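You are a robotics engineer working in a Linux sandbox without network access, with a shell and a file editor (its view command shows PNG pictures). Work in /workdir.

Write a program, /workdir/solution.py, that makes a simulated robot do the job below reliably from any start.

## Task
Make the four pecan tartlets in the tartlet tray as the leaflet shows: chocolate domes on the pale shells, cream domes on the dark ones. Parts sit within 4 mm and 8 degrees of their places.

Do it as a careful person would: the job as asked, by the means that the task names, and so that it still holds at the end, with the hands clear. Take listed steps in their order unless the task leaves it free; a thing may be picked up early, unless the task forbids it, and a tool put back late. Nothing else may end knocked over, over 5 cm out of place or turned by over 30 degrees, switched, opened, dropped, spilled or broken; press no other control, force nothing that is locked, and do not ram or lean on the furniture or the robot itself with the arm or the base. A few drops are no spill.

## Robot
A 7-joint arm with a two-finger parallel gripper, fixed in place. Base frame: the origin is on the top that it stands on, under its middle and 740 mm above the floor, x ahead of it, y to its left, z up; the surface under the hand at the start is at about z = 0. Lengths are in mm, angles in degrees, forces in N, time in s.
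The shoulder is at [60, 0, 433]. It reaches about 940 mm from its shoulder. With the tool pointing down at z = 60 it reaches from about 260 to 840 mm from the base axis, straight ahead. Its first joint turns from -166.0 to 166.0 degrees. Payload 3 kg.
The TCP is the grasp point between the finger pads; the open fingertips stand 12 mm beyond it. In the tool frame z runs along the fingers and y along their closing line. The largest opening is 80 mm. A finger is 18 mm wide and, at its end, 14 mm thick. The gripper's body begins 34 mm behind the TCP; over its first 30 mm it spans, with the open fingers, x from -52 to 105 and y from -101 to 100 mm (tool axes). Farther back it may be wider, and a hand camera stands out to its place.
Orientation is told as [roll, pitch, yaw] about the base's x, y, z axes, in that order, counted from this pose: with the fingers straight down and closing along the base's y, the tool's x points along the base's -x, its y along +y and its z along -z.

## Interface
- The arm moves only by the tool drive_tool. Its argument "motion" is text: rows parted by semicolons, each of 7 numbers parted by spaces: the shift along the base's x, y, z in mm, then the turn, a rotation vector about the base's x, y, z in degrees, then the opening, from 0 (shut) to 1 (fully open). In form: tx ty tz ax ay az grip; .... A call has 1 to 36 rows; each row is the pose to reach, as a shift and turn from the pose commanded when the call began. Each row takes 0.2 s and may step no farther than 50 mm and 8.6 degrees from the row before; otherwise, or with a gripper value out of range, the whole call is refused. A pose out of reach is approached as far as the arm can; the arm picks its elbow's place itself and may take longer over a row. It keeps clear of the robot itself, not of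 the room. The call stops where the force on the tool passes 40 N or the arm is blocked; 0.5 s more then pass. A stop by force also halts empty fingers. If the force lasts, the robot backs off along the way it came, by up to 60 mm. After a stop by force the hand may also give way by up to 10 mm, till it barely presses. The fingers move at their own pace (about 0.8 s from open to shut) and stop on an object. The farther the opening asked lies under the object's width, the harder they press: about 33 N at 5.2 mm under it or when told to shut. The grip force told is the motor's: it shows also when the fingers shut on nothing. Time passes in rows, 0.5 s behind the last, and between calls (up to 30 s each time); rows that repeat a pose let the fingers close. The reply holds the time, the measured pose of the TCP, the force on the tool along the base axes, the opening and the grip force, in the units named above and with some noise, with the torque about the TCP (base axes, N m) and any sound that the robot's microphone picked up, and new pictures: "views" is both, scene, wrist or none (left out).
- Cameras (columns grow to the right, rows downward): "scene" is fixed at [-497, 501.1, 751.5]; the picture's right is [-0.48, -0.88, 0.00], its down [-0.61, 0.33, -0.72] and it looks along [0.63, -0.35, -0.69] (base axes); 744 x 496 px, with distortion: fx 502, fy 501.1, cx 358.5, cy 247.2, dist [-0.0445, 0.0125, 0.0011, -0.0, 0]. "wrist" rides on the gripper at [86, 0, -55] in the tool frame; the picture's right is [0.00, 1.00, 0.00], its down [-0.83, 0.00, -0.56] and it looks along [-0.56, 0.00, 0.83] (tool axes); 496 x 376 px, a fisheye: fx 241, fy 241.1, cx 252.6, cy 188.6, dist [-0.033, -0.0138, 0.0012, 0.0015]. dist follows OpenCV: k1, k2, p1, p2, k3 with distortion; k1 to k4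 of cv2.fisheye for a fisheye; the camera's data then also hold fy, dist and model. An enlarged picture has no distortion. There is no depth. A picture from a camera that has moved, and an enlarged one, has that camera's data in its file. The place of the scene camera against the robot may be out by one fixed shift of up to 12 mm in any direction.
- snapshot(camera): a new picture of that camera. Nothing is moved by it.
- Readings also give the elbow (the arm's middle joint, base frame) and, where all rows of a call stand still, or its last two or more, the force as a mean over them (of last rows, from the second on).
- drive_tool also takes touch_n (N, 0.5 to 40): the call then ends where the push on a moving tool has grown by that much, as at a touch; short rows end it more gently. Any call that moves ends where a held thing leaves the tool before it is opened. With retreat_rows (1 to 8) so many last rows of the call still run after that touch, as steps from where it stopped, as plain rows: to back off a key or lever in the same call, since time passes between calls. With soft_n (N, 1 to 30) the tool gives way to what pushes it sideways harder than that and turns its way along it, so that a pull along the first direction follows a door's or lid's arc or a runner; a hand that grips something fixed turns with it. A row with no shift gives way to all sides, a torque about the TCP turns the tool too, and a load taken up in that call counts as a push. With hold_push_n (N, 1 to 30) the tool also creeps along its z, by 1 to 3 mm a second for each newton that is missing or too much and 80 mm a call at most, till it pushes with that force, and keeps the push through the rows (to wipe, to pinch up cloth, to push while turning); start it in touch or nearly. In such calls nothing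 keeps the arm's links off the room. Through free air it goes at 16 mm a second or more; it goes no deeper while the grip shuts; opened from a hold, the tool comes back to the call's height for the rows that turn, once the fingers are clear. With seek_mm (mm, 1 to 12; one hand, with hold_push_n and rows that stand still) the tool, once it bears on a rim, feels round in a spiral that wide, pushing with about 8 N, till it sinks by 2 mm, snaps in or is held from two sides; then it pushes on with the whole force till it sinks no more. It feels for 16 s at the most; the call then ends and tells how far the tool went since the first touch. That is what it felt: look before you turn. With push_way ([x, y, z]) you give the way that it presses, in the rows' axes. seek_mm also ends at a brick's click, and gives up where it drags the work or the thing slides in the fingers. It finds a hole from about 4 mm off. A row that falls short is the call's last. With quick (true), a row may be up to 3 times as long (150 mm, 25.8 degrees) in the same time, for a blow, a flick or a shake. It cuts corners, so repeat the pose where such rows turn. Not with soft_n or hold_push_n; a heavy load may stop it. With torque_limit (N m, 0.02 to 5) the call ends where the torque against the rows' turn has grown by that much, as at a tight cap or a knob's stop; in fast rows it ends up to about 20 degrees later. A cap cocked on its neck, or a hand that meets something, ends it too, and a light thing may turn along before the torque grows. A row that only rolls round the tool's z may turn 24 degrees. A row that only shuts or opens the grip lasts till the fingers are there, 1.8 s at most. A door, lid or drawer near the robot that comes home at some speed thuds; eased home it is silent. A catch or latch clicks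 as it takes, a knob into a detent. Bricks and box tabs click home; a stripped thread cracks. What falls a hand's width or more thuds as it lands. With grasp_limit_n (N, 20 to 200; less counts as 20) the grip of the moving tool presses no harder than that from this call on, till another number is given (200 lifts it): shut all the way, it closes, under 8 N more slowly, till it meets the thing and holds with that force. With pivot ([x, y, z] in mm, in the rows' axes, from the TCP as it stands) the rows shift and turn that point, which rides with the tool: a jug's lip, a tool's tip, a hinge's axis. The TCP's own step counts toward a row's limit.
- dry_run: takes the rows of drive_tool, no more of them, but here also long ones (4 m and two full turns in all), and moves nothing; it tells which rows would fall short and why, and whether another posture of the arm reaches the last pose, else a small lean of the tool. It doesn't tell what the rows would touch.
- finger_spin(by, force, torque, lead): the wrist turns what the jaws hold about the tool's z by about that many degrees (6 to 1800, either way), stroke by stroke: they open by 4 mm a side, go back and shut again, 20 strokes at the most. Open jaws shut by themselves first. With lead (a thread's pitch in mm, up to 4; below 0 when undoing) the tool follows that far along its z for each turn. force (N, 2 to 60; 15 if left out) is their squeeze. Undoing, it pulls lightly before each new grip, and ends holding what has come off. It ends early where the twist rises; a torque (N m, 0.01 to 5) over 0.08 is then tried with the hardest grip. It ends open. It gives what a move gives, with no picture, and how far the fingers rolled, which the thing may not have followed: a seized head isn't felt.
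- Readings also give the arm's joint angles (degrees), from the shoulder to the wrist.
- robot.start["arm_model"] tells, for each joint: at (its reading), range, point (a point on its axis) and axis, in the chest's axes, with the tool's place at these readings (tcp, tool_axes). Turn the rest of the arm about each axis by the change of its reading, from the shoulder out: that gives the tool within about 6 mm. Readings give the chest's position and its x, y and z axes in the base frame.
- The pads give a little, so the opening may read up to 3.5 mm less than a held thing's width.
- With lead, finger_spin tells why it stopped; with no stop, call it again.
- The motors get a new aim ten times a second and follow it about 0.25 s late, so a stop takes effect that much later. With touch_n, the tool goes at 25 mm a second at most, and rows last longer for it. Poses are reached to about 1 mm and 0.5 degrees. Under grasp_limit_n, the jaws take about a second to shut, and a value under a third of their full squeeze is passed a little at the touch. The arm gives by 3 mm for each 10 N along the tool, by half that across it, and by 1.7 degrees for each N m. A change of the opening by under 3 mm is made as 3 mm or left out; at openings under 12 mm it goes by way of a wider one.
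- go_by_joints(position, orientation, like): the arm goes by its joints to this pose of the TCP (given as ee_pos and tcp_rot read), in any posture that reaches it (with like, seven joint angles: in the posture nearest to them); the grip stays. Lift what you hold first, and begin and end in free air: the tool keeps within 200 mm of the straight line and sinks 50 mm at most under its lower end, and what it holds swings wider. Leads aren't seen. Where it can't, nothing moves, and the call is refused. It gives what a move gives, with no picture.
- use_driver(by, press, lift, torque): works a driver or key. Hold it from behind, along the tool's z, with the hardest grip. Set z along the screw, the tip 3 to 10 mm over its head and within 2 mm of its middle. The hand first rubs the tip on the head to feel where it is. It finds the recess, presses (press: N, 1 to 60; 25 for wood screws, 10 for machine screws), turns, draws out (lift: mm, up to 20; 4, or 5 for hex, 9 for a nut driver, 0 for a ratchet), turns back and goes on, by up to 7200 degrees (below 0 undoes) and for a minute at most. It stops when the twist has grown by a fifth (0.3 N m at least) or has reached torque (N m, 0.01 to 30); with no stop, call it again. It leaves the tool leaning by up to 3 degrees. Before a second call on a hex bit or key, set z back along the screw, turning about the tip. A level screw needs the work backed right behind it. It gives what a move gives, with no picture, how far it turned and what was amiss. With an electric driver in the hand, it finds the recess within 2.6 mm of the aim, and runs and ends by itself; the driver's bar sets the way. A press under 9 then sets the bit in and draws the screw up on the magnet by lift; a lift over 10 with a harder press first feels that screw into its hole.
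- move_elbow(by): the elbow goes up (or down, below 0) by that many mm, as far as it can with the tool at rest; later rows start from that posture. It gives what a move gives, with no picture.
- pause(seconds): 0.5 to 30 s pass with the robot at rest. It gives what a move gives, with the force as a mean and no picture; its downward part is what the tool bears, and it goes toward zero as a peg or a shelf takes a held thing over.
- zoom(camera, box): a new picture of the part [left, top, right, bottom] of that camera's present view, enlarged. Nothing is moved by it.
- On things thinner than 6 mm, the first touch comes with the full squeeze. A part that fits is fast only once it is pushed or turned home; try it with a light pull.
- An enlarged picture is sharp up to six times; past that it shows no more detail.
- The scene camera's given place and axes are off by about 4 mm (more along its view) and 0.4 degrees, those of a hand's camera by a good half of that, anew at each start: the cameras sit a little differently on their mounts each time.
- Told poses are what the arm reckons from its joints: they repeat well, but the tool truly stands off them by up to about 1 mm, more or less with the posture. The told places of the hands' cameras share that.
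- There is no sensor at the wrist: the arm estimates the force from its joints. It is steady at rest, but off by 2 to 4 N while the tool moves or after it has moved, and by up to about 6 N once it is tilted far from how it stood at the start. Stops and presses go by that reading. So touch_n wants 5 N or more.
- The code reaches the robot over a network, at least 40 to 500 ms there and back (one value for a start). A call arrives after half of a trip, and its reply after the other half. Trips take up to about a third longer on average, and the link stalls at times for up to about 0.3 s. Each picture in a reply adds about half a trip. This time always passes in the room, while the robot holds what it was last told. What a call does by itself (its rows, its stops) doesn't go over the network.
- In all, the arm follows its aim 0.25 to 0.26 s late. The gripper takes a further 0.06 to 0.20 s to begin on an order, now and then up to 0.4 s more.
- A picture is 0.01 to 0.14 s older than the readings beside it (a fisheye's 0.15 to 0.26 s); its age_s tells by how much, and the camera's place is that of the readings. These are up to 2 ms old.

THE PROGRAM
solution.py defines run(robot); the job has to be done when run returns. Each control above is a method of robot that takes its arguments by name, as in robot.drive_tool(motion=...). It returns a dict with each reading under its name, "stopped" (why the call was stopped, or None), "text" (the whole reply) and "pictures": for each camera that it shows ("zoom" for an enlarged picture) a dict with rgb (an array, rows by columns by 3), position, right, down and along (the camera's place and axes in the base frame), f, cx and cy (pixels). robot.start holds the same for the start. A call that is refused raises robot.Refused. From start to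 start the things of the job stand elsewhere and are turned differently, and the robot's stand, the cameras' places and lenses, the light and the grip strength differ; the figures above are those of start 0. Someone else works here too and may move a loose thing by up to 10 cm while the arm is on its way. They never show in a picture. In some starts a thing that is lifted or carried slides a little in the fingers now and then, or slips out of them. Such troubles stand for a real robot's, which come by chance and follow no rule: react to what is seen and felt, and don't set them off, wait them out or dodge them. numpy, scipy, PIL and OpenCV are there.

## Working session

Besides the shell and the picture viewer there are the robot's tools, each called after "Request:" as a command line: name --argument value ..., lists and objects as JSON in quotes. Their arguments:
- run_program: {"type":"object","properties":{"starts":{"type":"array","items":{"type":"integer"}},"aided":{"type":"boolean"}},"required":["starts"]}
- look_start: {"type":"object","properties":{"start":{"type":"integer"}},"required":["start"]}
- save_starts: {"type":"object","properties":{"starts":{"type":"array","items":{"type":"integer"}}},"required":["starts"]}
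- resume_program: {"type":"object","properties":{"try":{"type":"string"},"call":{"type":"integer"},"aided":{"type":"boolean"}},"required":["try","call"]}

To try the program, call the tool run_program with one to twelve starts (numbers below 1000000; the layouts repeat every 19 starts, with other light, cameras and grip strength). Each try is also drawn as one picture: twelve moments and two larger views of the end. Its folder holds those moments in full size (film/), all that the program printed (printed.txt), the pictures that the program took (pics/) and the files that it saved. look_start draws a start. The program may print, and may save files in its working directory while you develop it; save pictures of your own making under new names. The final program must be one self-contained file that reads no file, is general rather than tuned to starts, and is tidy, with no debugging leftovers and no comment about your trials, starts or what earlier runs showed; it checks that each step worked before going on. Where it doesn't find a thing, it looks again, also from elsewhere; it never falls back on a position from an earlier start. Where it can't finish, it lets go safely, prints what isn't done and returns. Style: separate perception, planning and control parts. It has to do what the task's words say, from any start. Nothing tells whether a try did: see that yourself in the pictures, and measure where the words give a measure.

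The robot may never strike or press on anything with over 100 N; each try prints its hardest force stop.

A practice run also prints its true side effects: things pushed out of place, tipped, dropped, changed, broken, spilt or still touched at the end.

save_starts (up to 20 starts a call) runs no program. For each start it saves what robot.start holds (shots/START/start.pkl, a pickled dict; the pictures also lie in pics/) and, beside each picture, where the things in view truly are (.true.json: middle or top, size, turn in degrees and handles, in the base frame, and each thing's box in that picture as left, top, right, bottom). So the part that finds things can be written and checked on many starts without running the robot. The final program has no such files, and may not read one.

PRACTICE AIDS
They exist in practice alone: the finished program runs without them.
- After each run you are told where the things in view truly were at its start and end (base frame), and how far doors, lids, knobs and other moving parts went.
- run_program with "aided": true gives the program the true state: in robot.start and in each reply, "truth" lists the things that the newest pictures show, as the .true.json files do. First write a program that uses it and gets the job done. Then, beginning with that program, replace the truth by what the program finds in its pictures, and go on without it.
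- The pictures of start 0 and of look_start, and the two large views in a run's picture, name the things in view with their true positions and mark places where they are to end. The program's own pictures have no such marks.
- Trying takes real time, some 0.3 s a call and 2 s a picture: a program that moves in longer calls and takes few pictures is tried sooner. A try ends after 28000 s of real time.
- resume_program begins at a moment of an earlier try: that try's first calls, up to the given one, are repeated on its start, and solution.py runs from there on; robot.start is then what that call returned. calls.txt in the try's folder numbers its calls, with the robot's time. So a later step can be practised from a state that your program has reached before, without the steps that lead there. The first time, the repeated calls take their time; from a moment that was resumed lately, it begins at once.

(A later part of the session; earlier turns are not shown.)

```bash
cd /workdir; cat dev/p1_see.py
```

```text
# ----------------------------------------------------------------------------------------------
# Perception
# ----------------------------------------------------------------------------------------------

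def hand_blocks(tool, opening):
    """What the hand hides from its own camera."""
    blocks = [Box((-40, -110, -100), (27, 110, -30), tool)]
    for side in (-1, 1):
        inner = side * (opening / 2 - 1.5)
        blocks.append(Box((-11, inner, -8), (11, inner + side * 19, 13.5), tool))
        blocks.append(Box((-13, inner + side * 3, -40), (13, inner + side * 31, -5), tool))
    return blocks


class View:
    """A picture with its camera. The camera's frame has x to the right, y down and z along the view."""

    def __init__(self, picture, mount, blocks):
        self.told = Pose(picture["position"], np.transpose([picture[key] for key in ("right", "down", "along")]))
        self.camera = self.told @ mount
        self.blocks = list(blocks)
        self.play = 0.004  # how far the view may be off, as a share of the distance
        self.focal = np.array([picture["f"], picture.get("fy", picture["f"])], float)
        self.centre = np.array([picture["cx"], picture["cy"]], float)
        self.fisheye = picture["dist"] if picture.get("model") == "fisheye" else None
        self.size = np.array(picture["rgb"].shape[1::-1])
        red, green, blue = cv2.split(np.log(cv2.GaussianBlur(np.float32(picture["rgb"]), (0, 0), 0.7) + 8))
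        self.colours = cv2.merge([(red + green + blue) / 3, red - blue, green - (red + blue) / 2])

    def _bent(self, angle):
        return 1 + sum(k * angle ** (2 * n + 2) for n, k in enumerate(self.fisheye))

    def project(self, points, camera=None):
        local = (camera or self.camera).local(points)
        if self.fisheye is None:
            scale = 1 / np.maximum(local[..., 2], 1.0)
        else:
            off_axis = np.maximum(np.hypot(local[..., 0], local[..., 1]), 1e-6)
            angle = np.minimum(np.arctan2(off_axis, local[..., 2]), 1.5)
            scale = angle * self._bent(angle) / off_axis
        return local[..., :2] * scale[..., None] * self.focal + self.centre

    def on_plane(self, pixel, z):
        """Where the ray through a pixel meets the level z."""
        flat = (np.asarray(pixel, float) - self.centre) / self.focal
        if self.fisheye is not None:
            angle = bent = np.linalg.norm(flat)
            for _ in range(10):
                angle = bent / self._bent(angle)
            flat = unit(flat) * np.tan(min(angle, 1.5))
        ray = self.camera.R @ np.r_[flat, 1]
        return self.camera.p + ray * (z - self.camera.p[2]) / min(ray[2], -1e-3)

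    def sees(self, points):
        pixels = self.project(points)
        seen = np.all((pixels > 3) & (pixels < self.size - 4), axis=-1)
        seen &= angle_between(points - self.camera.p, self.camera.R[:, 2]) < 56
        for block in self.blocks:
            seen &= ~block.hides(self.camera.p, points)
        return seen

    def sample(self, pixels):
        """Colours at a two-dimensional array of pixel places."""
        return cv2.remap(self.colours, np.float32(pixels), None, cv2.INTER_LINEAR, borderMode=cv2.BORDER_REPLICATE)


class Edges:
    """The picture's edges that lie nearest to the outline of a shape at a pose."""

    STEPS = 24

    def __init__(self, view, shape, pose, span):
        points, tangents, out, weights = shape.outline(pose.local(view.camera.p))
        seen = view.sees(pose.apply(points))
        self.view, self.points, self.share = view, points[seen], seen.mean()
        self.count = int(seen.sum())
        if not self.count:
            return
        pixels = view.project(pose.apply(self.points))
        along = unit(view.project(pose.apply(self.points + 0.1 * unit(tangents[seen]))) - pixels)
        self.normals = along[:, ::-1] * [1, -1]
        outward = view.project(pose.apply(self.points + 0.1 * out[seen])) - pixels
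        self.normals *= np.sign(np.sum(self.normals * outward, axis=1))[:, None]
        self.pixels_per_mm = view.focal[0] / np.linalg.norm(pose.apply(self.points) - view.camera.p, axis=1)
        step = np.maximum(1.4 * span * self.pixels_per_mm / self.STEPS, 0.35)
        ticks = np.arange(-self.STEPS, self.STEPS + 1)
        lines = pixels[:, None] + (ticks * step[:, None])[..., None] * self.normals[:, None]
        profile = np.mean([view.sample(lines + side * (along * step[:, None])[:, None]) for side in (-3, 0, 3)], axis=0)
        fall = -ndimage.gaussian_filter1d(profile, 2.0, axis=1, order=1, mode="nearest") * 5.0
        score = np.einsum("ntc,nc->nt", fall, weights[seen])
        score = np.maximum(score, 0) + 0.25 * np.abs(fall[..., 0])
        best = np.clip(np.argmax(score * np.exp(-0.5 * (ticks / (0.7 * self.STEPS)) ** 2), axis=1), 1, 2 * self.STEPS - 1)
        before, peak, after = (score[np.arange(self.count), best + k] for k in (-1, 0, 1))
        fine = np.clip(0.5 * (before - after) / np.minimum(before - 2 * peak + after, -1e-6), -1, 1)
        self.found = pixels + ((ticks[best] + fine) * step)[:, None] * self.normals
        self.strength = np.clip((peak - 0.03) / 0.12, 0, 1)
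        self.blur = np.maximum(0.25, 0.5 / self.pixels_per_mm)

    def offsets(self, pose):
        """How far, in mm, the found edges lie outside the outline at this pose."""
        pixels = self.view.project(pose.apply(self.points))
        return np.sum((self.found - pixels) * self.normals, axis=1) / self.pixels_per_mm

    def equations(self, pose, bloom, span):
        """The offsets and how they change with the pose and the bloom, weighted so that stray edges count little."""
        offsets = self.offsets(pose)
        slopes = [(self.offsets(pose.nudged(step)) - offsets) / 0.01 for step in 0.01 * np.eye(6)]
        width = np.maximum(0.25 * span, 1.5 * self.blur)
        trust = np.sqrt(self.strength) / (1 + ((offsets - bloom) / width) ** 2) / np.hypot(self.blur, 0.1 * span) / 3
        return (offsets - bloom) * trust, np.stack([*slopes, -np.ones(self.count)], axis=1) * trust[:, None]

    def agreeing(self, pose, bloom):
        return (np.abs(self.offsets(pose) - bloom) < 0.3 + 2 * self.blur) & (self.strength > 0.2)


@dataclass
class Fit:
    pose: Pose
    support: float = 0.0  # share of the visible outline that was found in the pictures
    latest: float = 0.0   # the same for the last view that shows any of it
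    share: float = 0.0    # share of the outline that the best view shows


def fit_pose(views, shape, guess, leeway, axes=np.eye(3), spans=(6, 6, 4, 4, 2.5, 2.5, 1.5, 1.5, 1.5)):
    """Fit a shape's outline to the views. Leeway tells how far it may be from the guess (shift and turn, in some axes).

    Each view may show the thing slightly askew (a shift) and bloomed (all edges too far out).
    """
    pose, flaws = guess, np.zeros((len(views), 4))
    slack = np.ravel([view.camera.distance(guess) * np.array([view.play] * 3 + [0.0015]) for view in views])
    firmness = block_diag(axes.T, axes.T, np.eye(len(slack))) / np.r_[leeway, slack][:, None]
    for span in spans:
        edges = {i: Edges(view, shape, pose.shifted(flaws[i, :3]), span) for i, view in enumerate(views)}
        edges = {i: found for i, found in edges.items() if found.count > 5}
        if not edges:
            return Fit(guess)
        for _ in range(2):
            rows, wanted = [firmness], [-firmness @ np.r_[guess.step_to(pose), flaws.ravel()]]
            for i, found in edges.items():
                offsets, slopes = found.equations(pose.shifted(flaws[i, :3]), flaws[i, 3], span)
                rows.append(np.hstack([slopes[:, :6], np.kron(np.eye(len(views))[i], slopes[:, [0, 1, 2, 6]])]))
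                wanted.append(-offsets)
            step = np.linalg.lstsq(np.vstack(rows), np.concatenate(wanted), rcond=None)[0]
            pose, flaws = pose.nudged(step[:6]), flaws + step[6:].reshape(-1, 4)
    agreeing = [found.agreeing(pose.shifted(flaws[i, :3]), flaws[i, 3]) for i, found in edges.items()]
    return Fit(pose, np.concatenate(agreeing).mean(), agreeing[-1].mean(), max(found.share for found in edges.values()))


ON_TABLE = np.array([30, 30, 0.05, 0.02, 0.02, 20])


def fit_part(views, shape, guess, shift, tilt):
    """Fit a part that should lie within about that shift and tilt of the guess, but may have moved a little more."""
    leeway = np.array([shift, shift, shift, tilt, tilt, 0.01 if shape.round else 15])
    best = fit_pose(views, shape, guess, leeway)
    if best.support < 0.8:
        steps = [(*offset, 0, 0, 0) for offset in (*7 * circle(5), -6 * UP)] + [(0, 0, 0, *way) for way in 18 * circle(4)]
        steps += [] if shape.round else [(0, 0, 0, 0, 0, yaw) for yaw in (-45, 45, 90)]
        other = max((fit_pose(views, shape, guess.nudged(np.array(step, float)), leeway) for step in steps),
                    key=lambda fit: fit.support)
        if other.support > best.support + 0.1:
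            return other
    return best


def fit_load(view, shape, guess, tool):
    """Fit a part between the pads, which let it slide and pivot in their own plane but hardly otherwise."""
    leeway = np.array([1.5, 0.5, 1.5, 0.7, 4, 0.7])
    held = fit_pose([view], shape, guess, leeway, tool.R)
    if held.support > 0.9:
        return held
    middle = Pose(guess.apply(shape.height / 2 * UP), tool.R)
    moves = [Pose((0, 0, z), turn("y", angle)) for angle in (-40, -20, 0, 20, 40) for z in (0, 5)]
    others = [fit_pose([view], shape, middle @ move @ middle.inverse() @ guess, leeway, tool.R) for move in moves]
    other = max(others + [fit_part([view], shape, guess, shift=1.5, tilt=4)], key=lambda fit: fit.support)
    return other if other.support > max(held.support + 0.12, 0.7) else held


def lies_face_down(views, pose):
    """Whether a pecan shows its smooth side instead of its grooves; None if no view is from over it."""
    grid = pose.apply(np.stack(np.meshgrid(np.arange(-9, 10), np.arange(-6, 6.1, 0.5), [8.0]), axis=-1)[:, :, 0])
    reliefs = [np.abs(np.diff(view.sample(view.project(grid))[..., 0].mean(axis=1))).sum() for view in views
               if angle_between(view.camera.p - pose.p, pose.R[:, 2]) < 45 and view.sees(grid).all()]
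    return max(reliefs) < 0.55 if reliefs else None


def shape_against(kind, backdrop):
    """A kind's shape with the edges that it has on a backdrop of this colour, which it shades."""
    contrast = np.subtract(kind.colour, backdrop) + [0.5, 0, 0]
    return kind.shape.with_edge(unit(contrast * [0.5, 1, 2]))


def find_mount(views, tray):
    """The camera's true place against its told one: that for which the views agree on one level tray.

    None if they do not agree.
    """
    corners = rectangle(-TRAY_HALF[0], TRAY_HALF[0], -TRAY_HALF[1], TRAY_HALF[1], TRAY_TOP)
    fits = [fit_pose([view], TRAY, tray, np.array([8, 8, 8, 1, 1, 2]), spans=(9, 6, 4, 3, 2, 1.5)) for view in views]
    sightings = [(view.told, view.camera.local(fit.pose.apply(corners))) for view, fit in zip(views, fits)
                 if fit.support > 0.75 and fit.share > 0.5]
    if len(sightings) < 3:
        return None

    def misfits(guess):
        mount, places = Pose().nudged(guess[:6]), upright([*guess[6:8], 0], guess[8]).apply(corners)
        errors = [(told @ mount).apply(points) - places for told, points in sightings]
        return np.r_[guess[:3] / 8, guess[3:6] / 0.6, np.ravel(errors)]

    best = least_squares(misfits, np.r_[np.zeros(6), tray.p[:2], tray.yaw])
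    return Pose().nudged(best.x[:6]) if np.abs(best.fun[6:]).max() < 2 else None


def table_colour(views):
    """The colour of the table and the boards, which fill the brighter half of the views."""
    colours = np.concatenate([view.colours[20:240:4, 60:-60:4].reshape(-1, 3) for view in views])
    return np.median(colours[colours[:, 0] > np.percentile(colours[:, 0], 60)], axis=0)


def is_teal(colours, table):
    return (colours[..., 1] < table[1] - 0.17) & (colours[..., 2] > table[2] + 0.05)


class Plan:
    """A view redrawn as seen from straight above, for things at one level."""

    def __init__(self, view, z, centre, half, cell):
        ticks = np.arange(-half, half, cell)
        self.points = np.stack(np.meshgrid(centre[0] + ticks, centre[1] + ticks, [z]), axis=-1)[:, :, 0]
        self.colours = view.sample(view.project(self.points))
        coarse = np.uint8(view.sees(self.points[2::4, 2::4]))
        self.seen = cv2.resize(coarse, self.points.shape[:2], interpolation=cv2.INTER_NEAREST) > 0


def find_leaflet(views, table):
    """The leaflet's pose, from its teal pictures; None if it is not in the views."""
    points, _, out, _ = LEAFLET.samples
    probes = np.concatenate([points[::2] - 7 * out[::2], points[::2] + 7 * out[::2]])
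    signs = np.repeat([1.0, -1.0], len(probes) // 2)
    middles = [np.mean(panel, axis=0) for panel in LEAFLET_PANELS[:2]]
    slopes = [turn("xz", [LEAFLET_SLOPE, yaw]) for yaw in range(0, 360, 4)]
    guesses = []
    for view in views:
        mask = cv2.morphologyEx(np.uint8(is_teal(view.colours, table)), cv2.MORPH_CLOSE, np.ones((3, 3)))
        _, _, stats, centres = cv2.connectedComponentsWithStats(mask)
        for index in np.argsort(-stats[1:, cv2.CC_STAT_AREA])[:4] + 1:
            for middle in middles:
                spot = view.on_plane(centres[index], (slopes[0] @ middle)[2])
                guesses += [Pose(spot - R @ middle, R) for R in slopes]
    if not guesses:
        return None
    places = np.array([guess.apply(probes) for guess in guesses])
    scores = sum((is_teal(view.sample(view.project(places)), table) & view.sees(places)) @ signs for view in views)
    fits = [fit_pose(views, LEAFLET, guesses[index], ON_TABLE, spans=(14, 10, 7, 5, 4))
            for index in np.argsort(-scores)[:3]]
    best = max(fits, key=lambda fit: fit.support)
    return best.pose if best.support > 0.35 else None


def find_tray(views, table):
    """The tray's pose, with the label telling which way round it lies; None if it is not in the views."""
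    cell = 4
    plans = [Plan(view, TRAY_TOP, ARM_AXIS, 880, cell) for view in views]
    teal = sum(plan.seen & is_teal(plan.colours, table) for plan in plans)
    mask = np.uint8(teal > 0.5 * sum(plan.seen for plan in plans))
    contours, _ = cv2.findContours(cv2.morphologyEx(mask, cv2.MORPH_OPEN, np.ones((2, 2))),
                                   cv2.RETR_EXTERNAL, cv2.CHAIN_APPROX_SIMPLE)
    if not contours:
        return None
    centre, _, yaw = cv2.minAreaRect(max(contours, key=lambda contour: cv2.contourArea(cv2.convexHull(contour))))
    middle = np.r_[plans[0].points[0, 0, :2] + np.array(centre) * cell, 0]
    fits = [fit_pose(views, TRAY, upright(middle, yaw + quarter), ON_TABLE, spans=(16, 12, 8, 6, 4, 3))
            for quarter in (0, 90, 180, 270)]
    best = max(fits, key=lambda fit: fit.support)
    return upright([*best.pose.p[:2], 0], best.pose.yaw) if best.support > 0.6 and best.share > 0.6 else None


@dataclass
class Spot:
    """A patch in one view that may be a part."""
    place: np.ndarray
    yaw: float
    misfits: np.ndarray  # for each kind
    weight: float


def find_spots(view, table, centre, half):
    """Patches of a part's size that are warmer or darker than what they lie on."""
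    cell = 2
    plan = Plan(view, 15.0, centre, half, cell)
    teal = is_teal(plan.colours, table)
    plain = np.where((plan.seen & ~teal)[..., None], plan.colours - table, 0)
    levels = np.array([60, 200, 200])
    ground = cv2.medianBlur(np.uint8(np.clip(plain[1::3, 1::3] * levels + 128, 0, 255)), 27)
    ground = (cv2.resize(np.float32(ground), plain.shape[:2]) - 128) / levels
    contrast = plain - ground
    darkness = np.maximum(-contrast[..., 0], 0)
    mask = np.uint8((contrast[..., 1] > 0.12 + 0.25 * darkness) | (darkness - 6 * contrast[..., 2] > 0.75))
    mask = ndimage.binary_fill_holes(cv2.morphologyEx(mask, cv2.MORPH_CLOSE, np.ones((3, 3))))
    depth = cv2.distanceTransform(np.uint8(mask), cv2.DIST_L2, cv2.DIST_MASK_PRECISE) * cell
    smooth = cv2.GaussianBlur(depth, (0, 0), 2)
    peaks = (smooth == ndimage.maximum_filter(smooth, 21)) & (depth > 6) & (depth < 36) & (ground[..., 0] > -0.45)
    spots, span = [], 28
    for row, column in np.argwhere(peaks[span:-span, span:-span]) + span:
        window = np.s_[row - span:row + span + 1, column - span:column + span + 1]
        offsets = (plan.points[window] - plan.points[row, column])[..., :2]
        away = np.linalg.norm(offsets, axis=-1)
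        radius = depth[window][away < 5].max()
        ring = (away > radius + 12) & (away < radius + 19)
        if not plan.seen[window][away < radius + 4].all() or mask[window][ring].mean() > 0.45:
            continue
        colour = np.median(contrast[window][away < 0.75 * radius], axis=0)
        body = offsets[mask[window] & (away < max(radius + 3, 21))]
        long_way = np.linalg.eigh(np.cov(body.T))[1][:, 1]
        misfits = [np.sum(((colour - kind.colour) / [0.25, 0.07 + 0.1 * kind.colour[1], 0.03]) ** 2)
                   + ((radius - kind.shape.half_width) / 2.2) ** 2 for kind in KINDS]
        place = plan.points[row, column] + np.r_[body.mean(axis=0), 0]
        sight = view.camera.p - place
        if min(misfits) < 25:
            spots.append(Spot(place, np.degrees(np.arctan2(long_way[1], long_way[0])), np.array(misfits),
                              (sight[2] / (sight @ sight)) ** 3))
    return spots


def find_parts(views, table, centre, half):
    """The parts in a square of the table on which the views agree."""
    groups = []
    for spot in sorted((s for view in views for s in find_spots(view, table, centre, half)), key=lambda s: -s.weight):
        group = next((g for g in groups if np.linalg.norm(g[0].place - spot.place) < 22), None)
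        if group is None:
            groups.append([spot])
        else:
            group.append(spot)
    parts = []
    for group in groups:
        weights = [spot.weight for spot in group]
        place = np.average([spot.place for spot in group], axis=0, weights=weights)
        misfits = np.average([spot.misfits for spot in group], axis=0, weights=weights)
        kind = KINDS[np.argmin(misfits)]
        witnesses = sum(view.sees(place + 40 * circle(8)).all() for view in views)
        if 2 * len(group) >= witnesses:
            foot = RAIL_TOP if kind is PECAN else BOARD_TOP / 2
            parts.append(Part(kind, upright([*place[:2], foot], group[0].yaw), doubtful=misfits.min() > 12))
    return parts
```

```bash
cd /workdir; cat dev/p2_plan.py
```

```text
# ----------------------------------------------------------------------------------------------
# Planning
# ----------------------------------------------------------------------------------------------

FULLY_OPEN = 80.0
FINGER_PLAY = 14.0    # how much wider than a part the fingers stand while they go round it
CARRY_LEVEL = 36.0    # just over the loose parts
EMPTY_LEVEL = 42.0
SURVEY_HEIGHT = 400.0
SURVEY_ANGLES = (-100, -58, -16, 26, 68, 110)
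SURVEY_TOURS = ((380, 0), (330, 21), (420, -21))  # radius, and shift of the angles
CAMERA = Pose((86, 0, -55), turn("xz", [-34, 90]))


def tool_axes(yaw, lean):
    """The tool pointing down, with its wrist leaning towards the camera's side."""
    return turn("yz", [-lean, yaw]) @ TOOL_DOWN


class Kinematics:
    """The arm's joints, for many postures at once."""

    def __init__(self, start):
        model = start["arm_model"]
        chest = Pose(start["chest position"], np.transpose(start["chest axes"]))
        self.rest = np.array(model["at"], float)
        self.low, self.high = np.transpose(model["range"])
        self.points = chest.apply(model["point"])
        self.axes = unit(np.array(model["axis"]) @ chest.R.T)
        self.tool = chest @ Pose(model["tcp"], np.transpose(model["tool_axes"]))
        self.crosses = [np.cross(np.eye(3), axis) for axis in self.axes]

    def forward(self, joints):
        """The tool's place and axes, and each joint's point and axis."""
        angles = np.radians(joints - self.rest)[..., None, None]
        R, shift, points, axes = np.tile(np.eye(3), (len(joints), 1, 1)), 0, [], []
        for index, cross in enumerate(self.crosses):
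            points.append(R @ self.points[index] + shift)
            axes.append(R @ self.axes[index])
            angle = angles[:, index]
            R = R @ (np.eye(3) + np.sin(angle) * cross + (1 - np.cos(angle)) * (cross @ cross))
            shift = points[-1] - R @ self.points[index]
        return R @ self.tool.p + shift, R @ self.tool.R, np.stack(points, axis=1), np.stack(axes, axis=1)

    def pose(self, joints):
        place, R, _, _ = self.forward(joints[None])
        return Pose(place[0], R[0])

    def room(self, joints):
        """How far each joint is from its ends."""
        return np.minimum(joints - self.low, self.high - joints)

    def solve(self, places, rotations, joints, free=np.ones(7), rounds=14):
        """The postures nearest to the given ones that reach these poses, and whether they do."""
        for _ in range(rounds):
            place, R, points, axes = self.forward(joints)
            error = np.hstack([(places - place) / 300, np.cross(R, rotations, axis=1).sum(axis=2) / 2])
            slopes = np.concatenate([np.cross(axes, place[:, None] - points) / 300, axes], axis=2) * free[:, None]
            gram = slopes.transpose(0, 2, 1) @ slopes + 1e-3 * np.eye(6)
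            step = np.degrees(slopes @ np.linalg.solve(gram, error[..., None]))[..., 0]
            joints = joints + step * 25 / np.maximum(np.abs(step).max(axis=1, keepdims=True), 25)
        middle = (self.low + self.high) / 2
        joints = middle + (joints - middle + 180) % 360 - 180
        return joints, (np.linalg.norm(error, axis=1) < 0.003) & (self.room(joints).min(axis=1) > 2.5)

    def postures(self, poses):
        """Postures for these tool poses, one for each roll of the forearm, and the index of each one's pose."""
        places, rotations = np.array([pose.p for pose in poses]), np.array([pose.R for pose in poses])
        rolls = [0, 20, 45] + ([75, 105, 130, 150] if reach(places).min() < 330 else [])
        rolls = np.unique(np.outer(rolls, [-1, 1]))
        index, roll = np.repeat(np.arange(len(poses)), len(rolls)), np.tile(rolls, len(poses))
        swing = azimuth(places - 200 * rotations[:, :, 2])[index]
        yaw = np.degrees(np.arctan2(-rotations[:, 1, 0], -rotations[:, 0, 0]))[index]
        seeds = np.stack(np.broadcast_arrays(swing, 25, 0, 135, roll, 20, swing - yaw - roll), axis=1)
        joints, found = self.solve(places[index], rotations[index], seeds, free=np.arange(7) != 4, rounds=20)
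        return joints[found], index[found]


def hand_spheres():
    """The hand and its camera as spheres (x, y, z, radius) in the tool's frame."""
    return np.array([(x, y, -46, 12) for x in (-8, 8) for y in np.linspace(-89, 89, 9)]
                    + [(0, y, -78, 30 - abs(y) / 13) for y in np.linspace(-78, 78, 5)]
                    + [(-41, y, z, 11) for y in (-10, 10) for z in (-61, -81)]
                    + [(x, y, z, 0) for x, z in ((96, -48), (110, -69)) for y in (-21, 0, 21)]
                    + [(93, -8, -66, 15), (93, 8, -66, 15), (55, 0, -88, 14)]
                    + [(0, 0, z, 47) for z in (-145, -190, -240)], float)


class Body:
    """The arm, the hand and what it holds, as spheres. The fingers open from a width by some play."""

    def __init__(self, kinematics, width, play=0.0, load=None, kind=None):
        self.kinematics, self.load = kinematics, load
        inner = (width + play) / 2
        tips = [(x, side * y, 12, 0) for side in (-1, 1) for x in (-9, 9) for y in (width / 2, inner + 14)]
        tips += [(0, side * (inner + 10), -4, 11) for side in (-1, 1)]
        if load is not None:
            rings = kind.shape.points.reshape(-1, 60, 3)[[0, 1], ::5].reshape(-1, 3)
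            tips += [(*point, 0) for point in load.apply(rings)]
        hand = np.vstack([hand_spheres(), [(0, side * (inner + 19), -24, 14) for side in (-1, 1)]])
        self.in_tool = np.vstack([tips, hand])[:, :3]
        self.radii = np.r_[np.array(tips)[:, 3], hand[:, 3] + 2, 80, 60, 50, 32, 32, 56, 50]
        self.floors = np.where(np.arange(len(self.radii)) < len(tips), 0.5, BOARD_TOP + 3)

    def centres(self, joints):
        place, R, points, axes = self.kinematics.forward(joints)
        wrist, along, aside = points[:, 4], axes[:, 4], axes[:, 5]
        arm = [points[:, 3]] + [wrist - back * along + out * aside
                                for back, out in ((220, 0), (180, 45), (120, 80), (70, 88), (0, 68), (0, 0))]
        return np.concatenate([place[:, None] + self.in_tool @ R.transpose(0, 2, 1), np.stack(arm, axis=1)], axis=1)


class Obstacles:
    """What the arm has to keep clear of: tall blocks, low things on the table, and the table."""

    def __init__(self, blocks, things, level=0.0):
        self.blocks, self.things, self.level = blocks, things, level

    def intrusion(self, body, joints, extra=0.0):
        """How deep each posture reaches into the margins round the obstacles; extra widens them."""
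        centres = body.centres(joints)
        bottoms = centres[..., 2] - body.radii
        depth = np.maximum(np.maximum(body.floors, self.level) + min(extra, 3) - bottoms, 0) ** 2
        for block in self.blocks:
            depth += np.maximum(9 + extra + body.radii - block.distance(centres), 0) ** 2
        low = bottoms < 65 + extra
        spots, radii = centres[low], np.broadcast_to(body.radii, low.shape)[low]
        depth[low] += sum(np.maximum(2 + extra + radii - thing.distance(spots), 0) ** 2 for thing in self.things)
        return np.sqrt(depth.sum(axis=1))


def hold_pose(kind, grip_turn, lean):
    """The tool's pose in a part's frame: tips as low as they may be, pads bearing well inside their edges."""
    sin, cos = np.sin(np.radians(abs(lean))), np.cos(np.radians(lean))
    inset = (kind.hold_height - kind.tip_height) / (sin + cos)
    x = min(abs(lean) / 20, 1) * (9 - inset)
    z = 12 - (kind.hold_height - kind.tip_height - (9 - x) * sin) / cos
    R = tool_axes(grip_turn, lean)
    return Pose(kind.hold_height * UP - R @ [np.sign(lean) * x, 0, z], R)


def release_height(kind, hold):
    """How far over its seat a part in this hold is let go, so that the fingertips touch nothing."""
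    corners = hold.apply([(x, y, 12) for x in (-9, 9) for y in (-kind.shape.radius, kind.shape.radius)])
    return max(0.5, kind.tip_limit - corners[:, 2].min())


@dataclass
class Stance:
    """A way to come at a part or a seat from above."""
    hold: Pose          # of the tool, in the frame of the part or the seat
    lift: float         # of the hover over that
    joints: np.ndarray  # at the hover
    cost: float
    width: float = 0.0


class World:
    """What is known to lie where, and what that leaves to do."""

    def __init__(self):
        self.leaflet, self.tray, self.loose = None, None, []
        self.layers = dict.fromkeys(WELLS, 0)
        self.sightings = []    # everywhere that a part has been seen
        self.vacated = []      # flat places from which one was taken
        self.rail = []
        self.tray_home = None  # where the tray stood at first, till it has been drawn back that way

    def move_tray(self, pose):
        """Take over a new place of the tray, with all that lies on it."""
        for part in self.loose:
            if self.on_tray(part.middle):
                part.pose = pose @ self.tray.inverse() @ part.pose
        self.tray = pose

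    def note_rail(self):
        """The pecans lie in a row on a rail."""
        for a, b in itertools.combinations([part.pose.p for part in self.loose if part.kind is PECAN], 2):
            if np.linalg.norm(b - a) < 90:
                yaw = np.degrees(np.arctan2(b[1] - a[1], b[0] - a[0]))
                self.rail.append(Box((-70, -7, -RAIL_TOP), (70, 7, -2), upright((a + b) / 2, yaw)))

    def seat(self, well, layer):
        return self.tray @ Pose((*well, RECIPE[well][layer].seat))

    def stack(self, well):
        return [Part(RECIPE[well][layer], self.seat(well, layer)) for layer in range(self.layers[well])]

    def well_at(self, point):
        return next((well for well in WELLS if np.linalg.norm(self.tray.local(point)[:2] - well) < 34), None)

    def stack_at(self, point):
        well = self.well_at(point)
        return self.stack(well) if well else []

    def on_tray(self, point):
        return np.all(np.abs(self.tray.local(point)[:2]) < TRAY_HALF)

    def on_rail(self, point):
        return point[2] > RAIL_TOP + 3 and any(piece.distance(point * [1, 1, 0] + 5 * UP) < 0 for piece in self.rail)

    def fallen(self, pose):
        """Where a part would come to rest under a pose."""
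        well, z = self.well_at(pose.p), TRAY_TOP if self.on_tray(pose.p) else BOARD_TOP / 2
        if well:
            z = RECIPE[well][min(self.layers[well], len(RECIPE[well]) - 1)].seat
        return upright([*pose.p[:2], z], pose.yaw)

    def open_wells(self):
        """The unfinished wells in working order: layer by layer, and first those next to the robot's plate."""
        wells = [well for well, count in self.layers.items() if count < len(RECIPE[well])]
        return sorted(wells, key=lambda well: (self.layers[well], STAND[0].distance(self.seat(well, 0).p)))

    def fault(self, well, part):
        """In what a part differs from the next layer of a well; None if it sits there."""
        off = self.seat(well, self.layers[well]).inverse() @ part.pose
        shift = np.linalg.norm(off.apply(part.kind.shape.height / 2 * UP)[:2])
        askew = 0 if part.kind.shape.round else abs((off.yaw + 90) % 180 - 90)
        if part.face_down:
            return "lies face down"
        if shift > (3.8 if part.kind is FILLING else 2.8) or abs(off.p[2]) > 5 or off.tilt > 7 or askew > 5:
            return f"sits {max(shift, abs(off.p[2])):.1f} mm and {max(off.tilt, askew):.0f} degrees off its place"
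        return None

    def count_in(self, well, part):
        self.loose.remove(part)
        self.layers[well] += 1

    def choose(self, well):
        """The loose part to put in this well next, if one is known."""
        parts = [part for part in self.loose if part.kind is RECIPE[well][self.layers[well]]]
        return min(parts, default=None, key=lambda part: (
            self.well_at(part.middle) != well, len(part.setbacks) + 2 * part.doubtful, part.pose.distance(self.tray)))

    def spare_places(self, kind):
        """Free, flat places where a part can be set down, those in easy reach first."""
        taken = np.array([part.middle for part in self.loose] + [self.tray.apply((*well, 0)) for well in WELLS])
        places = [place for place in self.vacated if np.linalg.norm(taken - place.p, axis=1).min() > 85]
        return [upright(place.p, azimuth(place.p) + yaw) for place in sorted(places, key=lambda p: abs(reach(p.p) - 480))[:3]
                for yaw in ((0,) if kind.shape.round else (0, 90))]

    def revise(self, found, views, centre, half):
        """Take over what the views show of a square of the table; the stacks in the tray are watched apart."""
        found = [part for part in found if not self.stack_at(part.middle)]
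        for known in list(self.loose):
            twin = next((p for p in found if p.kind is known.kind and p.pose.distance(known.pose) < 28), None)
            in_sight = (np.abs(known.middle - centre)[:2].max() < half - 65 and not self.on_tray(known.middle)
                        and any(view.sees(known.middle + 42 * circle(8)).all() for view in views))
            if twin:
                found.remove(twin)
                known.pose = known.pose.shifted((twin.middle - known.middle) * [1, 1, 0])
                known.doubtful = twin.doubtful
            elif in_sight:
                self.loose.remove(known)
        for part in found:
            if self.on_tray(part.middle):
                part.pose = self.fallen(part.pose)
        self.loose += found
        self.sightings += [part.middle for part in found if not part.doubtful]

    def blocks(self):
        """The tall things. Behind the leaflet and the parts the room is not known, so that is barred as well."""
        if self.leaflet is None:
            return list(STAND)
        walls = []
        for skew in (-12, 12):
            frame = upright(self.leaflet.p, self.leaflet.yaw + skew)
            depth = max([225] + [frame.local(place)[1] + 150 for place in self.sightings])
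            walls.append(Box((-2000, depth, -500), (2000, depth + 1000, 2000), frame))
        return [*STAND, *leaflet_blocks(self.leaflet), *walls]

    def columns(self, work_at=None, wider=0.0):
        """The parts as obstacles. Of those at the point of work only the stack counts, and a little lower."""
        def near(part):
            return work_at is not None and np.linalg.norm((part.middle - work_at)[:2]) < 25

        stacked = [part for well in WELLS for part in self.stack(well) if part.kind is not FILLING]
        return ([part.column(wider) for part in self.loose + stacked if not near(part)]
                + [part.column(lower=2.5) for part in stacked if near(part)])

    def low_things(self, work_at=None, wider=0.0):
        corner = np.array([*TRAY_HALF, TRAY_TOP - 1.5])
        return self.columns(work_at, wider) + ([Box(-corner, corner, self.tray)] if self.tray else [])

    def obstacles(self, level=0.0, work_at=None):
        """The obstacles for a way at or over a level, or for work on what lies at a point."""
        rail = [] if work_at is not None and self.on_rail(work_at) else self.rail
        return Obstacles(self.blocks(), self.low_things(work_at) + rail, level)


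class Planner:
    LEANS = (0, 8, 15, 22, 28, -12, -22, -32, -42)

    def __init__(self, kinematics):
        self.kinematics = kinematics

    def strain(self, joints, body, obstacles):
        """How awkward each posture is; infinite where it comes too near to something."""
        cramped = np.sum(np.maximum(1 - self.kinematics.room(joints) / 22, 0) ** 2, axis=1)
        twisted = (joints[:, 2] / 70) ** 2 + np.abs(joints[:, 4]) / 200
        stretched = np.maximum(55 - joints[:, 3], 0) / 25
        tight = obstacles.intrusion(body, joints, extra=9) / 7
        return np.where(obstacles.intrusion(body, joints) > 0, np.inf, 3 * cramped + twisted + stretched + tight)

    @staticmethod
    def travel(start, goals):
        return np.max(np.abs(goals - start) * [1, 1, 1.3, 1, 1.3, 1, 0.6], axis=-1) / 110

    @staticmethod
    def likeness(R, earlier):
        """How much a turn of the tool is like those of some earlier poses."""
        return sum(max(0, 6 - Pose(R=R).angle(other) / 14) for other in earlier)

    def holds(self, kind, best_lean=0):
        """The holds on a kind of part, each with its width and its handicap."""
        return [(hold_pose(kind, grip_turn, lean), width, abs(lean - best_lean) / 22 + (lean < 0) / 4 + grip_turn / 90)
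                for (grip_turn, width), lean in itertools.product(kind.grips, self.LEANS)]

    def stances(self, target, is_round, hold, body, obstacles, level):
        """Ways to bring the tool to a hold on the target, turned as its symmetry allows."""
        holds = [upright((0, 0, 0), yaw) @ hold for yaw in range(0, 360, 15 if is_round else 180)]
        poses = [target @ turned for turned in holds]
        joints, index = self.kinematics.postures(poses)
        costs = self.strain(joints, body, obstacles)
        joints, index, costs = (array[np.isfinite(costs)] for array in (joints, index, costs))
        if not len(joints):
            return []
        lifts = np.maximum(level - (body.centres(joints)[..., 2] - body.radii).min(axis=1), 18)
        places = np.array([poses[i].p for i in index]) + np.outer(lifts, UP)
        hovers, found = self.kinematics.solve(places, np.array([poses[i].R for i in index]), joints, rounds=7)
        costs = (costs + self.strain(hovers, body, obstacles)) / 2
        return [Stance(holds[index[k]], lifts[k], hovers[k], costs[k]) for k in np.flatnonzero(found & np.isfinite(costs))]

    def seatings(self, start, seat, kind, hold, width, obstacles):
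        """Ways to set a held part on its seat, best first."""
        body = Body(self.kinematics, width, FINGER_PLAY / 2)
        level = CARRY_LEVEL + 5 + kind.tip_height
        stances = self.stances(seat.shifted(release_height(kind, hold) * UP), kind.shape.round, hold, body,
                               obstacles, level)
        return sorted(stances, key=lambda stance: stance.cost + self.travel(start, stance.joints))

    def grasps(self, start, part, obstacles, seat, seat_obstacles):
        """Ways to take a part such that it can then be set on its seat, best first."""
        grasps, kind = [], part.kind
        for hold, width, handicap in self.holds(kind, max(self.LEANS) if part.face_down else 0):
            if len(grasps) > 8 and handicap > min(grasp.cost for grasp in grasps):
                continue
            ends = self.seatings(start, seat, kind, hold, width, seat_obstacles)
            if not ends:
                continue
            end_joints, end_costs = np.array([end.joints for end in ends]), np.array([end.cost for end in ends])
            body = Body(self.kinematics, width, FINGER_PLAY)
            level = CARRY_LEVEL + 7 + kind.tip_height
            for grasp in self.stances(part.pose, kind.shape.round, hold, body, obstacles, level):
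                R = part.pose.R @ grasp.hold.R
                slant = abs(np.degrees(np.arcsin(R[2, 1])))
                grasp.width = width
                grasp.cost += (handicap + slant / 4 + self.likeness(R, part.setbacks) / 2
                               + self.travel(start, grasp.joints) / 2
                               + np.min(end_costs + self.travel(grasp.joints, end_joints) / 2))
                grasps.append(grasp)
        return sorted(grasps, key=lambda grasp: grasp.cost)

    def can_seat(self, start, seat, kind, obstacles):
        return any(self.seatings(start, seat, kind, hold, width, obstacles) for hold, width, _ in self.holds(kind))

    def presses(self, start, point, obstacles):
        """Ways to set the shut fingers just over a point, best first."""
        body, stances = Body(self.kinematics, 0), []
        for lean in (0, 15, -15):
            hold = Pose(tool_axes(0, lean) @ [np.sign(lean) * -9, 0, -12] + 2 * UP, tool_axes(0, lean))
            stances += self.stances(Pose(point), True, hold, body, obstacles, 65)
        return sorted(stances, key=lambda stance: stance.cost + angle_between(stance.hold.R[:, 2], -UP) / 10
                      + self.travel(start, stance.joints))

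    def lookouts(self, start, target, distance, body, obstacles, apart_from=(), turned_from=()):
        """Postures that look down at the target from about that far, best first.

        They look from another side than the hand did at some earlier poses, or are turned against others.
        """
        poses, costs, eyes = [], [], [pose.apply(CAMERA.p) for pose in apart_from]
        for yaw, lean, aside, scale in itertools.product(range(0, 360, 30), (-25, -10, 5, 22), (0, 20), (1, 1.4)):
            R = tool_axes(yaw, lean)
            sight = R @ CAMERA.R @ turn("x", aside)[:, 2]
            eye = target - scale * distance * sight
            if not any(block.hides(eye, target + 35 * circle(6)).any() for block in obstacles.blocks):
                poses.append(Pose(eye - R @ CAMERA.p, R))
                costs.append(angle_between(sight, -UP) / 25 + 2 * (scale - 1) + abs(lean) / 60
                             + sum(max(0, 3 - angle_between(sight, target - other) / 10) for other in eyes)
                             + self.likeness(R, turned_from))
        if not poses:
            return []
        joints, index = self.kinematics.postures(poses)
        costs = np.array(costs)[index] + self.strain(joints, body, obstacles) + self.travel(start, joints)
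        return [joints[k] for k in np.argsort(costs) if np.isfinite(costs[k])]

    def faults(self, joints, body, obstacles):
        """What is wrong with postures on the way: too near to something, cramped, or carrying high or aslant."""
        faults = [obstacles.intrusion(body, joints, extra=8),
                  np.linalg.norm(np.maximum(8 - self.kinematics.room(joints), 0), axis=1)]
        if body.load is not None:
            place, R, _, _ = self.kinematics.forward(joints)
            faults += [np.maximum((place + R @ body.load.p)[:, 2] - obstacles.level - 8, 0) / 12,
                       np.maximum(angle_between(R @ body.load.R[:, 2], UP) - 8, 0) / 12]
        return np.stack(faults, axis=1)

    @staticmethod
    def between(stops, body, spacing):
        """Postures along straight joint moves through the stops, close enough to miss nothing."""
        path = [stops[0]]
        for a, b in zip(stops, stops[1:]):
            hops = np.linalg.norm(np.diff(body.centres(np.linspace(a, b, 5)), axis=0), axis=2).max(axis=1)
            path += list(np.linspace(a, b, int(hops.sum() / spacing) + 3)[1:])

    def relax(self, path, body, obstacles):
        """Pull a path tight, like a band that the faults push aside."""
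        path, count = path.copy(), len(path) - 2
        tension = 0.15 * np.kron(2 * np.eye(count) - np.eye(count, k=1) - np.eye(count, k=-1), np.eye(7))
        probes = np.vstack([np.zeros(7), 0.05 * np.eye(7)])
        for damping in np.geomspace(0.01, 1.0, 22):
            faults = self.faults((path[1:-1, None] + probes).reshape(-1, 7), body, obstacles).reshape(count, 8, -1)
            slopes = (faults[:, 1:] - faults[:, :1]) / 0.05
            pull = 0.15 * np.diff(path, 2, axis=0) - np.einsum("njf,nf->nj", slopes, faults[:, 0])
            stiffness = tension + block_diag(*(slopes @ slopes.transpose(0, 2, 1))) + damping * np.eye(7 * count)
            step = np.linalg.solve(stiffness, pull.ravel()).reshape(count, 7)
            path[1:-1] += step * 8 / max(np.abs(step).max(), 8)
        return path

    def thin_out(self, path, body, obstacles):
        """The fewest stops of a path between which straight joint moves do about as well; None if it is blocked."""
        allowed = obstacles.intrusion(body, path[[0, -1]], extra=2)
        carried = self.faults(path, body, obstacles)[:, 2:].sum(axis=1)
        stops, here = [], 0
        while here < len(path) - 1:
            for there in range(len(path) - 1, here, -1):
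                if np.abs(path[there] - path[here])[:6].max() > 65 and there > here + 1:
                    continue
                move = self.between(path[[here, there]], body, 10)
                near_end = np.abs(move[:, None] - path[[0, -1]]).max(axis=2) < 12
                if (np.all(obstacles.intrusion(body, move, extra=2) <= 0.5 + np.max(near_end * allowed, axis=1))
                        and self.kinematics.room(path[there]).min() > 2
                        and self.faults(move, body, obstacles)[:, 2:].sum(axis=1).max() < carried[here:there + 1].max() + 1):
                    break
            else:
                return None
            stops.append(path[there])
            here = there
        return stops

    def route(self, start, goal, body, obstacles):
        """Stops on a clear way from one posture to another; None if none is found."""
        drawn_in = [[np.r_[end[0], pitch, 0, 145, end[4], 35 - pitch, end[6]] for end in (start, goal)] for pitch in (10, -15)]
        for detour in [[]] + drawn_in:
            path = self.between([start, *detour, goal], body, 40)
            if body.load is not None or detour or obstacles.intrusion(body, path, extra=5).max() > 0:
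                path = self.relax(path, body, obstacles)
            stops = self.thin_out(path, body, obstacles)
            if stops:
                return stops
        return None
```

```bash
cd /workdir; sed -n 1,330p dev/p3_job.py
```

```text
# ----------------------------------------------------------------------------------------------
# Control
# ----------------------------------------------------------------------------------------------

class Trouble(Exception):
    """A step did not work out."""


class OutOfReach(Trouble):
    """No hold takes a part."""


class Arm:
    """The robot's moves and its grip."""

    ROW_TIME = 0.2
    TOUCH = 8.0
    PRESS = 12.0
    LIGHT_HOLD = 1.1

    def __init__(self, robot):
        self.robot = robot
        self.opening = FULLY_OPEN
        self.last_felt = None
        self._read(robot.start)

    def _read(self, reply):
        self.pose = Pose(reply["ee_pos"], turn("xyz", reply["tcp_rot"]) @ TOOL_DOWN)
        self.joints = np.array(reply["joint angles"], float)
        self.width, self.squeeze = reply["gripper_width"], reply["grip_force"]
        self.lost_touch = "left the tool" in (reply["stopped"] or "")
        self.stopped = None if self.lost_touch else reply["stopped"]
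        if self.squeeze > 0.35 or self.lost_touch:
            self.last_felt = self.pose.p

    def _drive(self, steps, **options):
        rows = [" ".join(f"{value:.4f}" for value in (*step, self.opening / FULLY_OPEN)) for step in steps]
        self._read(self.robot.drive_tool(motion="; ".join(rows), **options))

    def slide(self, goal, speed=80.0, feeling=False):
        """Move the tool straight to a near pose, if feeling only up to a touch. Tells how far it stays from it."""
        for _ in range(3):
            step = self.pose.step_to(goal)
            count = int(min(35, max(np.linalg.norm(step[:3]) / speed / self.ROW_TIME, np.linalg.norm(step[3:]) / 5) + 2))
            shares = (1 - np.cos(np.linspace(0, np.pi, count + 1)[1:])) / 2
            self._drive(np.outer(np.r_[shares, 1], step), **({"touch_n": self.TOUCH} if feeling else {}))
            if not self.lost_touch:
                break
        return self.pose.distance(goal)

    def wipe(self, shift):
        """Press the tool down on what it touches and move it along."""
        self._drive(np.outer(np.r_[np.zeros(6), np.linspace(0, 1, 18), 1], np.r_[shift, 0, 0, 0]),
                    hold_push_n=self.PRESS, push_way=[0, 0, -1])

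    def swing(self, pose, joints):
        """Go to a pose by the joints. Tells whether the robot took the order."""
        orientation = Rotation.from_matrix(pose.R @ TOOL_DOWN).as_euler("xyz", degrees=True)
        for _ in range(3):
            try:
                self._read(self.robot.go_by_joints(position=pose.p.tolist(), orientation=orientation.tolist(),
                                                   like=joints.tolist()))
            except self.robot.Refused:
                return False
            if not self.lost_touch:
                break
        return True

    def settle(self):
        self._read(self.robot.pause(seconds=0.5))

    def set_fingers(self, opening):
        self.opening = min(opening, FULLY_OPEN)
        self._drive(np.zeros((2, 6)))

    def resting_place(self, opening):
        """The jaws rest only at whole millimetres from some origin. Find such a place near a free opening."""
        self.set_fingers(opening)
        place = self.width
        for hop, step in ((4, 0.16), (0, 0.08), (4, 0.04)):
            self.set_fingers(place + hop + 0.5)
            place += step if self.width < self.opening else -step
        return place

    def grip(self, width):
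        """Close by millimetres till the part is felt, for all the parts break or dent in a firm grip.

        Jaws that stall short of their order may squeeze with all their force, so each order lies as far
        over a resting place as it can.
        """
        for limit in width - 0.6 - np.arange(5):
            place = self.resting_place(width + 5)
            self.set_fingers(place - np.ceil(place - limit) + 0.39)
            if self.squeeze > self.LIGHT_HOLD:
                return True
        return False

    def let_go(self):
        self.set_fingers(self.width + 9)


class Eyes:
    """The hand camera."""

    def __init__(self, robot, arm, world):
        self.robot, self.arm, self.world = robot, arm, world
        self.lens = View(robot.start["pictures"]["wrist"], Pose(), [])
        self.on_tool = arm.pose.inverse() @ self.lens.told
        self.mount = Pose()

    def _view(self, picture, things):
        view = View(picture, self.mount, self.world.blocks() + things)
        view.blocks += hand_blocks(self.tool(view), self.arm.width)
        return view

    def tool(self, view):
        """Where the tool stood when the view was taken."""
        return view.told @ self.on_tool.inverse()

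    def wide(self, things=()):
        """The whole view, with some low things counted as being in the way."""
        return self._view(self.robot.snapshot(camera="wrist")["pictures"]["wrist"], list(things))

    def of_tray(self):
        return self.wide(self.world.columns(wider=2))

    def of_part(self, part):
        """An enlarged view of a part and what is round it."""
        camera = self.arm.pose @ self.on_tool
        pixels = self.lens.project(part.middle + (part.kind.shape.radius + 17) * circle(12) @ camera.R.T, camera)
        half = min(max(np.ptp(pixels, axis=0).max() / 2, 30), self.lens.size.min() / 2)
        middle = np.clip((pixels.min(axis=0) + pixels.max(axis=0)) / 2, half, self.lens.size - half)
        corner, side = np.int32(middle - half), int(2 * half)
        box = [int(value) for value in (*corner, *(corner + side))]
        picture = self.robot.zoom(camera="wrist", box=box)["pictures"]["zoom"]
        return self._view(picture, self.world.low_things(part.middle, wider=2))


@dataclass
class Load:
    """A part in the hand."""
    part: Part
    pose: Pose          # in the tool's frame
    width: float
    slack: float = 0.0  # how much of a tilt in the fingers is left for the part to settle by itself

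    def __post_init__(self):
        self.up = self.pose.R[:, 2]

    @property
    def hold(self):
        """The tool's pose in the frame that is to stand upright on a seat, with the part just over it."""
        shape, up = self.part.kind.shape, self.pose.R[:, 2]
        back = unit(np.cross(up, self.up)) * min(angle_between(up, self.up), self.slack)
        frame = Pose(self.pose.apply(shape.height / 2 * UP), self.pose.R).nudged(np.r_[0, 0, 0, back])
        return (frame @ Pose(frame.local(self.pose.apply(shape.points))[:, 2].min() * UP)).inverse()


class Mover:
    """Takes the arm about on planned ways."""

    def __init__(self, arm, world, kinematics):
        self.arm, self.world, self.kinematics = arm, world, kinematics
        self.planner = Planner(kinematics)
        self.load = None
        self.refused = []  # poses to which the robot would not go

    def body(self):
        if self.load:
            return Body(self.kinematics, self.load.width, load=self.load.pose, kind=self.load.part.kind)
        return Body(self.kinematics, FULLY_OPEN)

    def way(self):
        return self.world.obstacles(CARRY_LEVEL if self.load else EMPTY_LEVEL)

    def travel(self, goal):
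        """Go to a posture along a clear way. Tells whether there is one."""
        stops = self.planner.route(self.arm.joints, goal, self.body(), self.way())
        for joints in stops or []:
            if not self.arm.swing(self.kinematics.pose(joints), joints):
                self.refused.append(self.kinematics.pose(joints))
                return False
            if self.arm.stopped:
                raise Trouble(f"the arm was stopped on its way: {self.arm.stopped}")
        if stops:
            self.arm.settle()
        return stops is not None

    def travel_to_one(self, postures):
        """Go to the first of the postures that can be reached, and tell which."""
        def doubted(index):
            pose = self.kinematics.pose(postures[index])
            return any(pose.distance(other) < 10 and pose.angle(other) < 5 for other in self.refused)

        waiting = list(range(min(len(postures), 60)))
        for _ in waiting[:12]:
            index = min(waiting, key=doubted)
            if self.travel(postures[index]):
                return index
            waiting.remove(index)
        raise Trouble("found no way for the arm")

    def look_at(self, point, distance, apart_from=(), turned_from=()):
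        self.travel_to_one(self.planner.lookouts(self.arm.joints, point, distance, self.body(), self.way(),
                                                 apart_from, turned_from))

    def tour(self, radius, shift):
        """Stop at places round the robot from which the hand camera overlooks the table."""
        angles = np.clip(np.array(SURVEY_ANGLES) + shift, -110, 110)
        for angle in angles[::1 if abs(self.arm.joints[0] - angles[0]) < abs(self.arm.joints[0] - angles[-1]) else -1]:
            joints, _ = self.kinematics.postures([Pose(around_arm(radius, angle, SURVEY_HEIGHT), tool_axes(angle, -22))])
            if len(joints) and self.travel(joints[np.argmin(np.abs(joints[:, 4]))]):
                yield

    def rise(self):
        """Straight up, till the hand and its load are over the loose parts."""
        body = self.body()
        bottom = (body.centres(self.arm.joints[None])[0, :, 2] - body.radii).min()
        if bottom < 70:
            self.arm.slide(self.arm.pose.shifted(max(self.way().level + 5 - bottom, 18) * UP), speed=50)

    def withdraw(self):
        """Take the empty hand off what it was at."""
        if self.arm.opening < FULLY_OPEN:
            if self.arm.squeeze > 0.35:
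                self.arm.let_go()
            self.rise()
            self.arm.set_fingers(FULLY_OPEN)


# ----------------------------------------------------------------------------------------------
# The job
# ----------------------------------------------------------------------------------------------

class Scout:
    """Keeps what is known of the table up to date."""

    def __init__(self, mover, eyes, world):
        self.mover, self.eyes, self.world = mover, eyes, world
        self.table = None
        self.tours = itertools.cycle(SURVEY_TOURS)

    def first_survey(self):
        """Find the leaflet, the tray and the parts."""
        arm = self.mover.arm
        arm.slide(Pose([*arm.pose.p[:2], SURVEY_HEIGHT], arm.pose.R), speed=120)
        views = []
        for _ in SURVEY_TOURS:
            views += [self.eyes.wide() for _ in self.mover.tour(*next(self.tours))]
            self.table = table_colour(views)
            self.world.leaflet = find_leaflet(views, self.table)
            if self.world.leaflet is None:
                continue
            for view in views:
                view.blocks += leaflet_blocks(self.world.leaflet)
            self.world.tray = find_tray(views, self.table)
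            if self.world.tray:
                self.world.tray_home = self.world.tray.p
                self.note_parts(views, ARM_AXIS, 960)
                self.world.note_rail()
                return
        raise Trouble("could not find the tray and the leaflet")

    def calibrate(self):
        """Find the camera's place on the hand from views of the tray with the hand turned all round."""
        views = []
        for _ in range(4):
            self.mover.look_at(self.world.tray.p, 250, turned_from=[self.eyes.tool(view) for view in views])
            views.append(self.eyes.of_tray())
        mount = find_mount(views, self.world.tray)
        if mount is None:
            self.find_tray_again()
            raise Trouble("the views of the tray do not agree")
        self.eyes.mount = mount
        self.check_tray()

    def survey_again(self):
        self.note_parts([self.eyes.wide() for _ in self.mover.tour(*next(self.tours))], ARM_AXIS, 960)

    def note_parts(self, views, centre, half):
        self.world.revise(find_parts(views, self.table, centre, half), views, centre, half)

    def search_near(self, point):
        self.mover.look_at(point, 300)
        self.note_parts([self.eyes.wide()], point, 260)

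    def find_tray_again(self):
        self.mover.look_at(self.world.tray.p, 380)
        tray = find_tray([self.eyes.wide()], self.table)
        tray = tray or find_tray([self.eyes.wide() for _ in self.mover.tour(*next(self.tours))], self.table)
        if tray is None:
            raise Trouble("lost sight of the tray")
        self.world.move_tray(tray)

    def check_tray(self):
        """The tray's place as the camera sees it from where it is now."""
        view, load = self.eyes.of_tray(), self.mover.load
        if load:
            side = load.part.kind.shape.radius + 3
            view.blocks.append(Box((-side, -side, 0), (side, side, 20), self.eyes.tool(view) @ load.pose))
        fit = fit_pose([view], TRAY, self.world.tray, np.array([4, 4, 3, 0.3, 0.3, 1]), spans=(8, 6, 4, 3, 2, 2))
        if fit.support < 0.55:
            self.find_tray_again()
            raise Trouble("the tray is not where it was")
        self.world.tray = upright([*fit.pose.p[:2], 0], fit.pose.yaw)

    def fit(self, part, views, shift, tilt):
        """Fit a part to close views, as it looks against what it lies on."""
        shape = part.kind.shape
        if self.world.on_tray(part.middle):
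            stack = self.world.stack_at(part.middle)
            shape = shape_against(part.kind, stack[-1].kind.colour if stack else TRAY_COLOUR)
        fit = fit_part(views, shape, part.pose, shift, tilt)
        if part.kind is PECAN and fit.latest > 0.5:
            face_down = lies_face_down(views, fit.pose)
            part.face_down = part.face_down if face_down is None else face_down
        return fit

    def locate(self, part, views):
        """Bring a loose part's pose up to date with close views of it."""
        fit = self.fit(part, views, shift=6, tilt=1 if self.world.on_rail(part.middle) else 10)
        if fit.latest < 0.5:
            if self.world.on_tray(part.middle) and len(views) == 1:
                self.world.loose.remove(part)
            raise Trouble(f"a {part.kind.name} is not where it was seen")
        part.pose = fit.pose
        if fit.pose.tilt < 4:
            levels = [] if self.world.on_tray(part.middle) else [0, BOARD_TOP, RAIL_TOP]
            z = next((level for level in levels if abs(level - fit.pose.p[2]) < 3), fit.pose.p[2])
```

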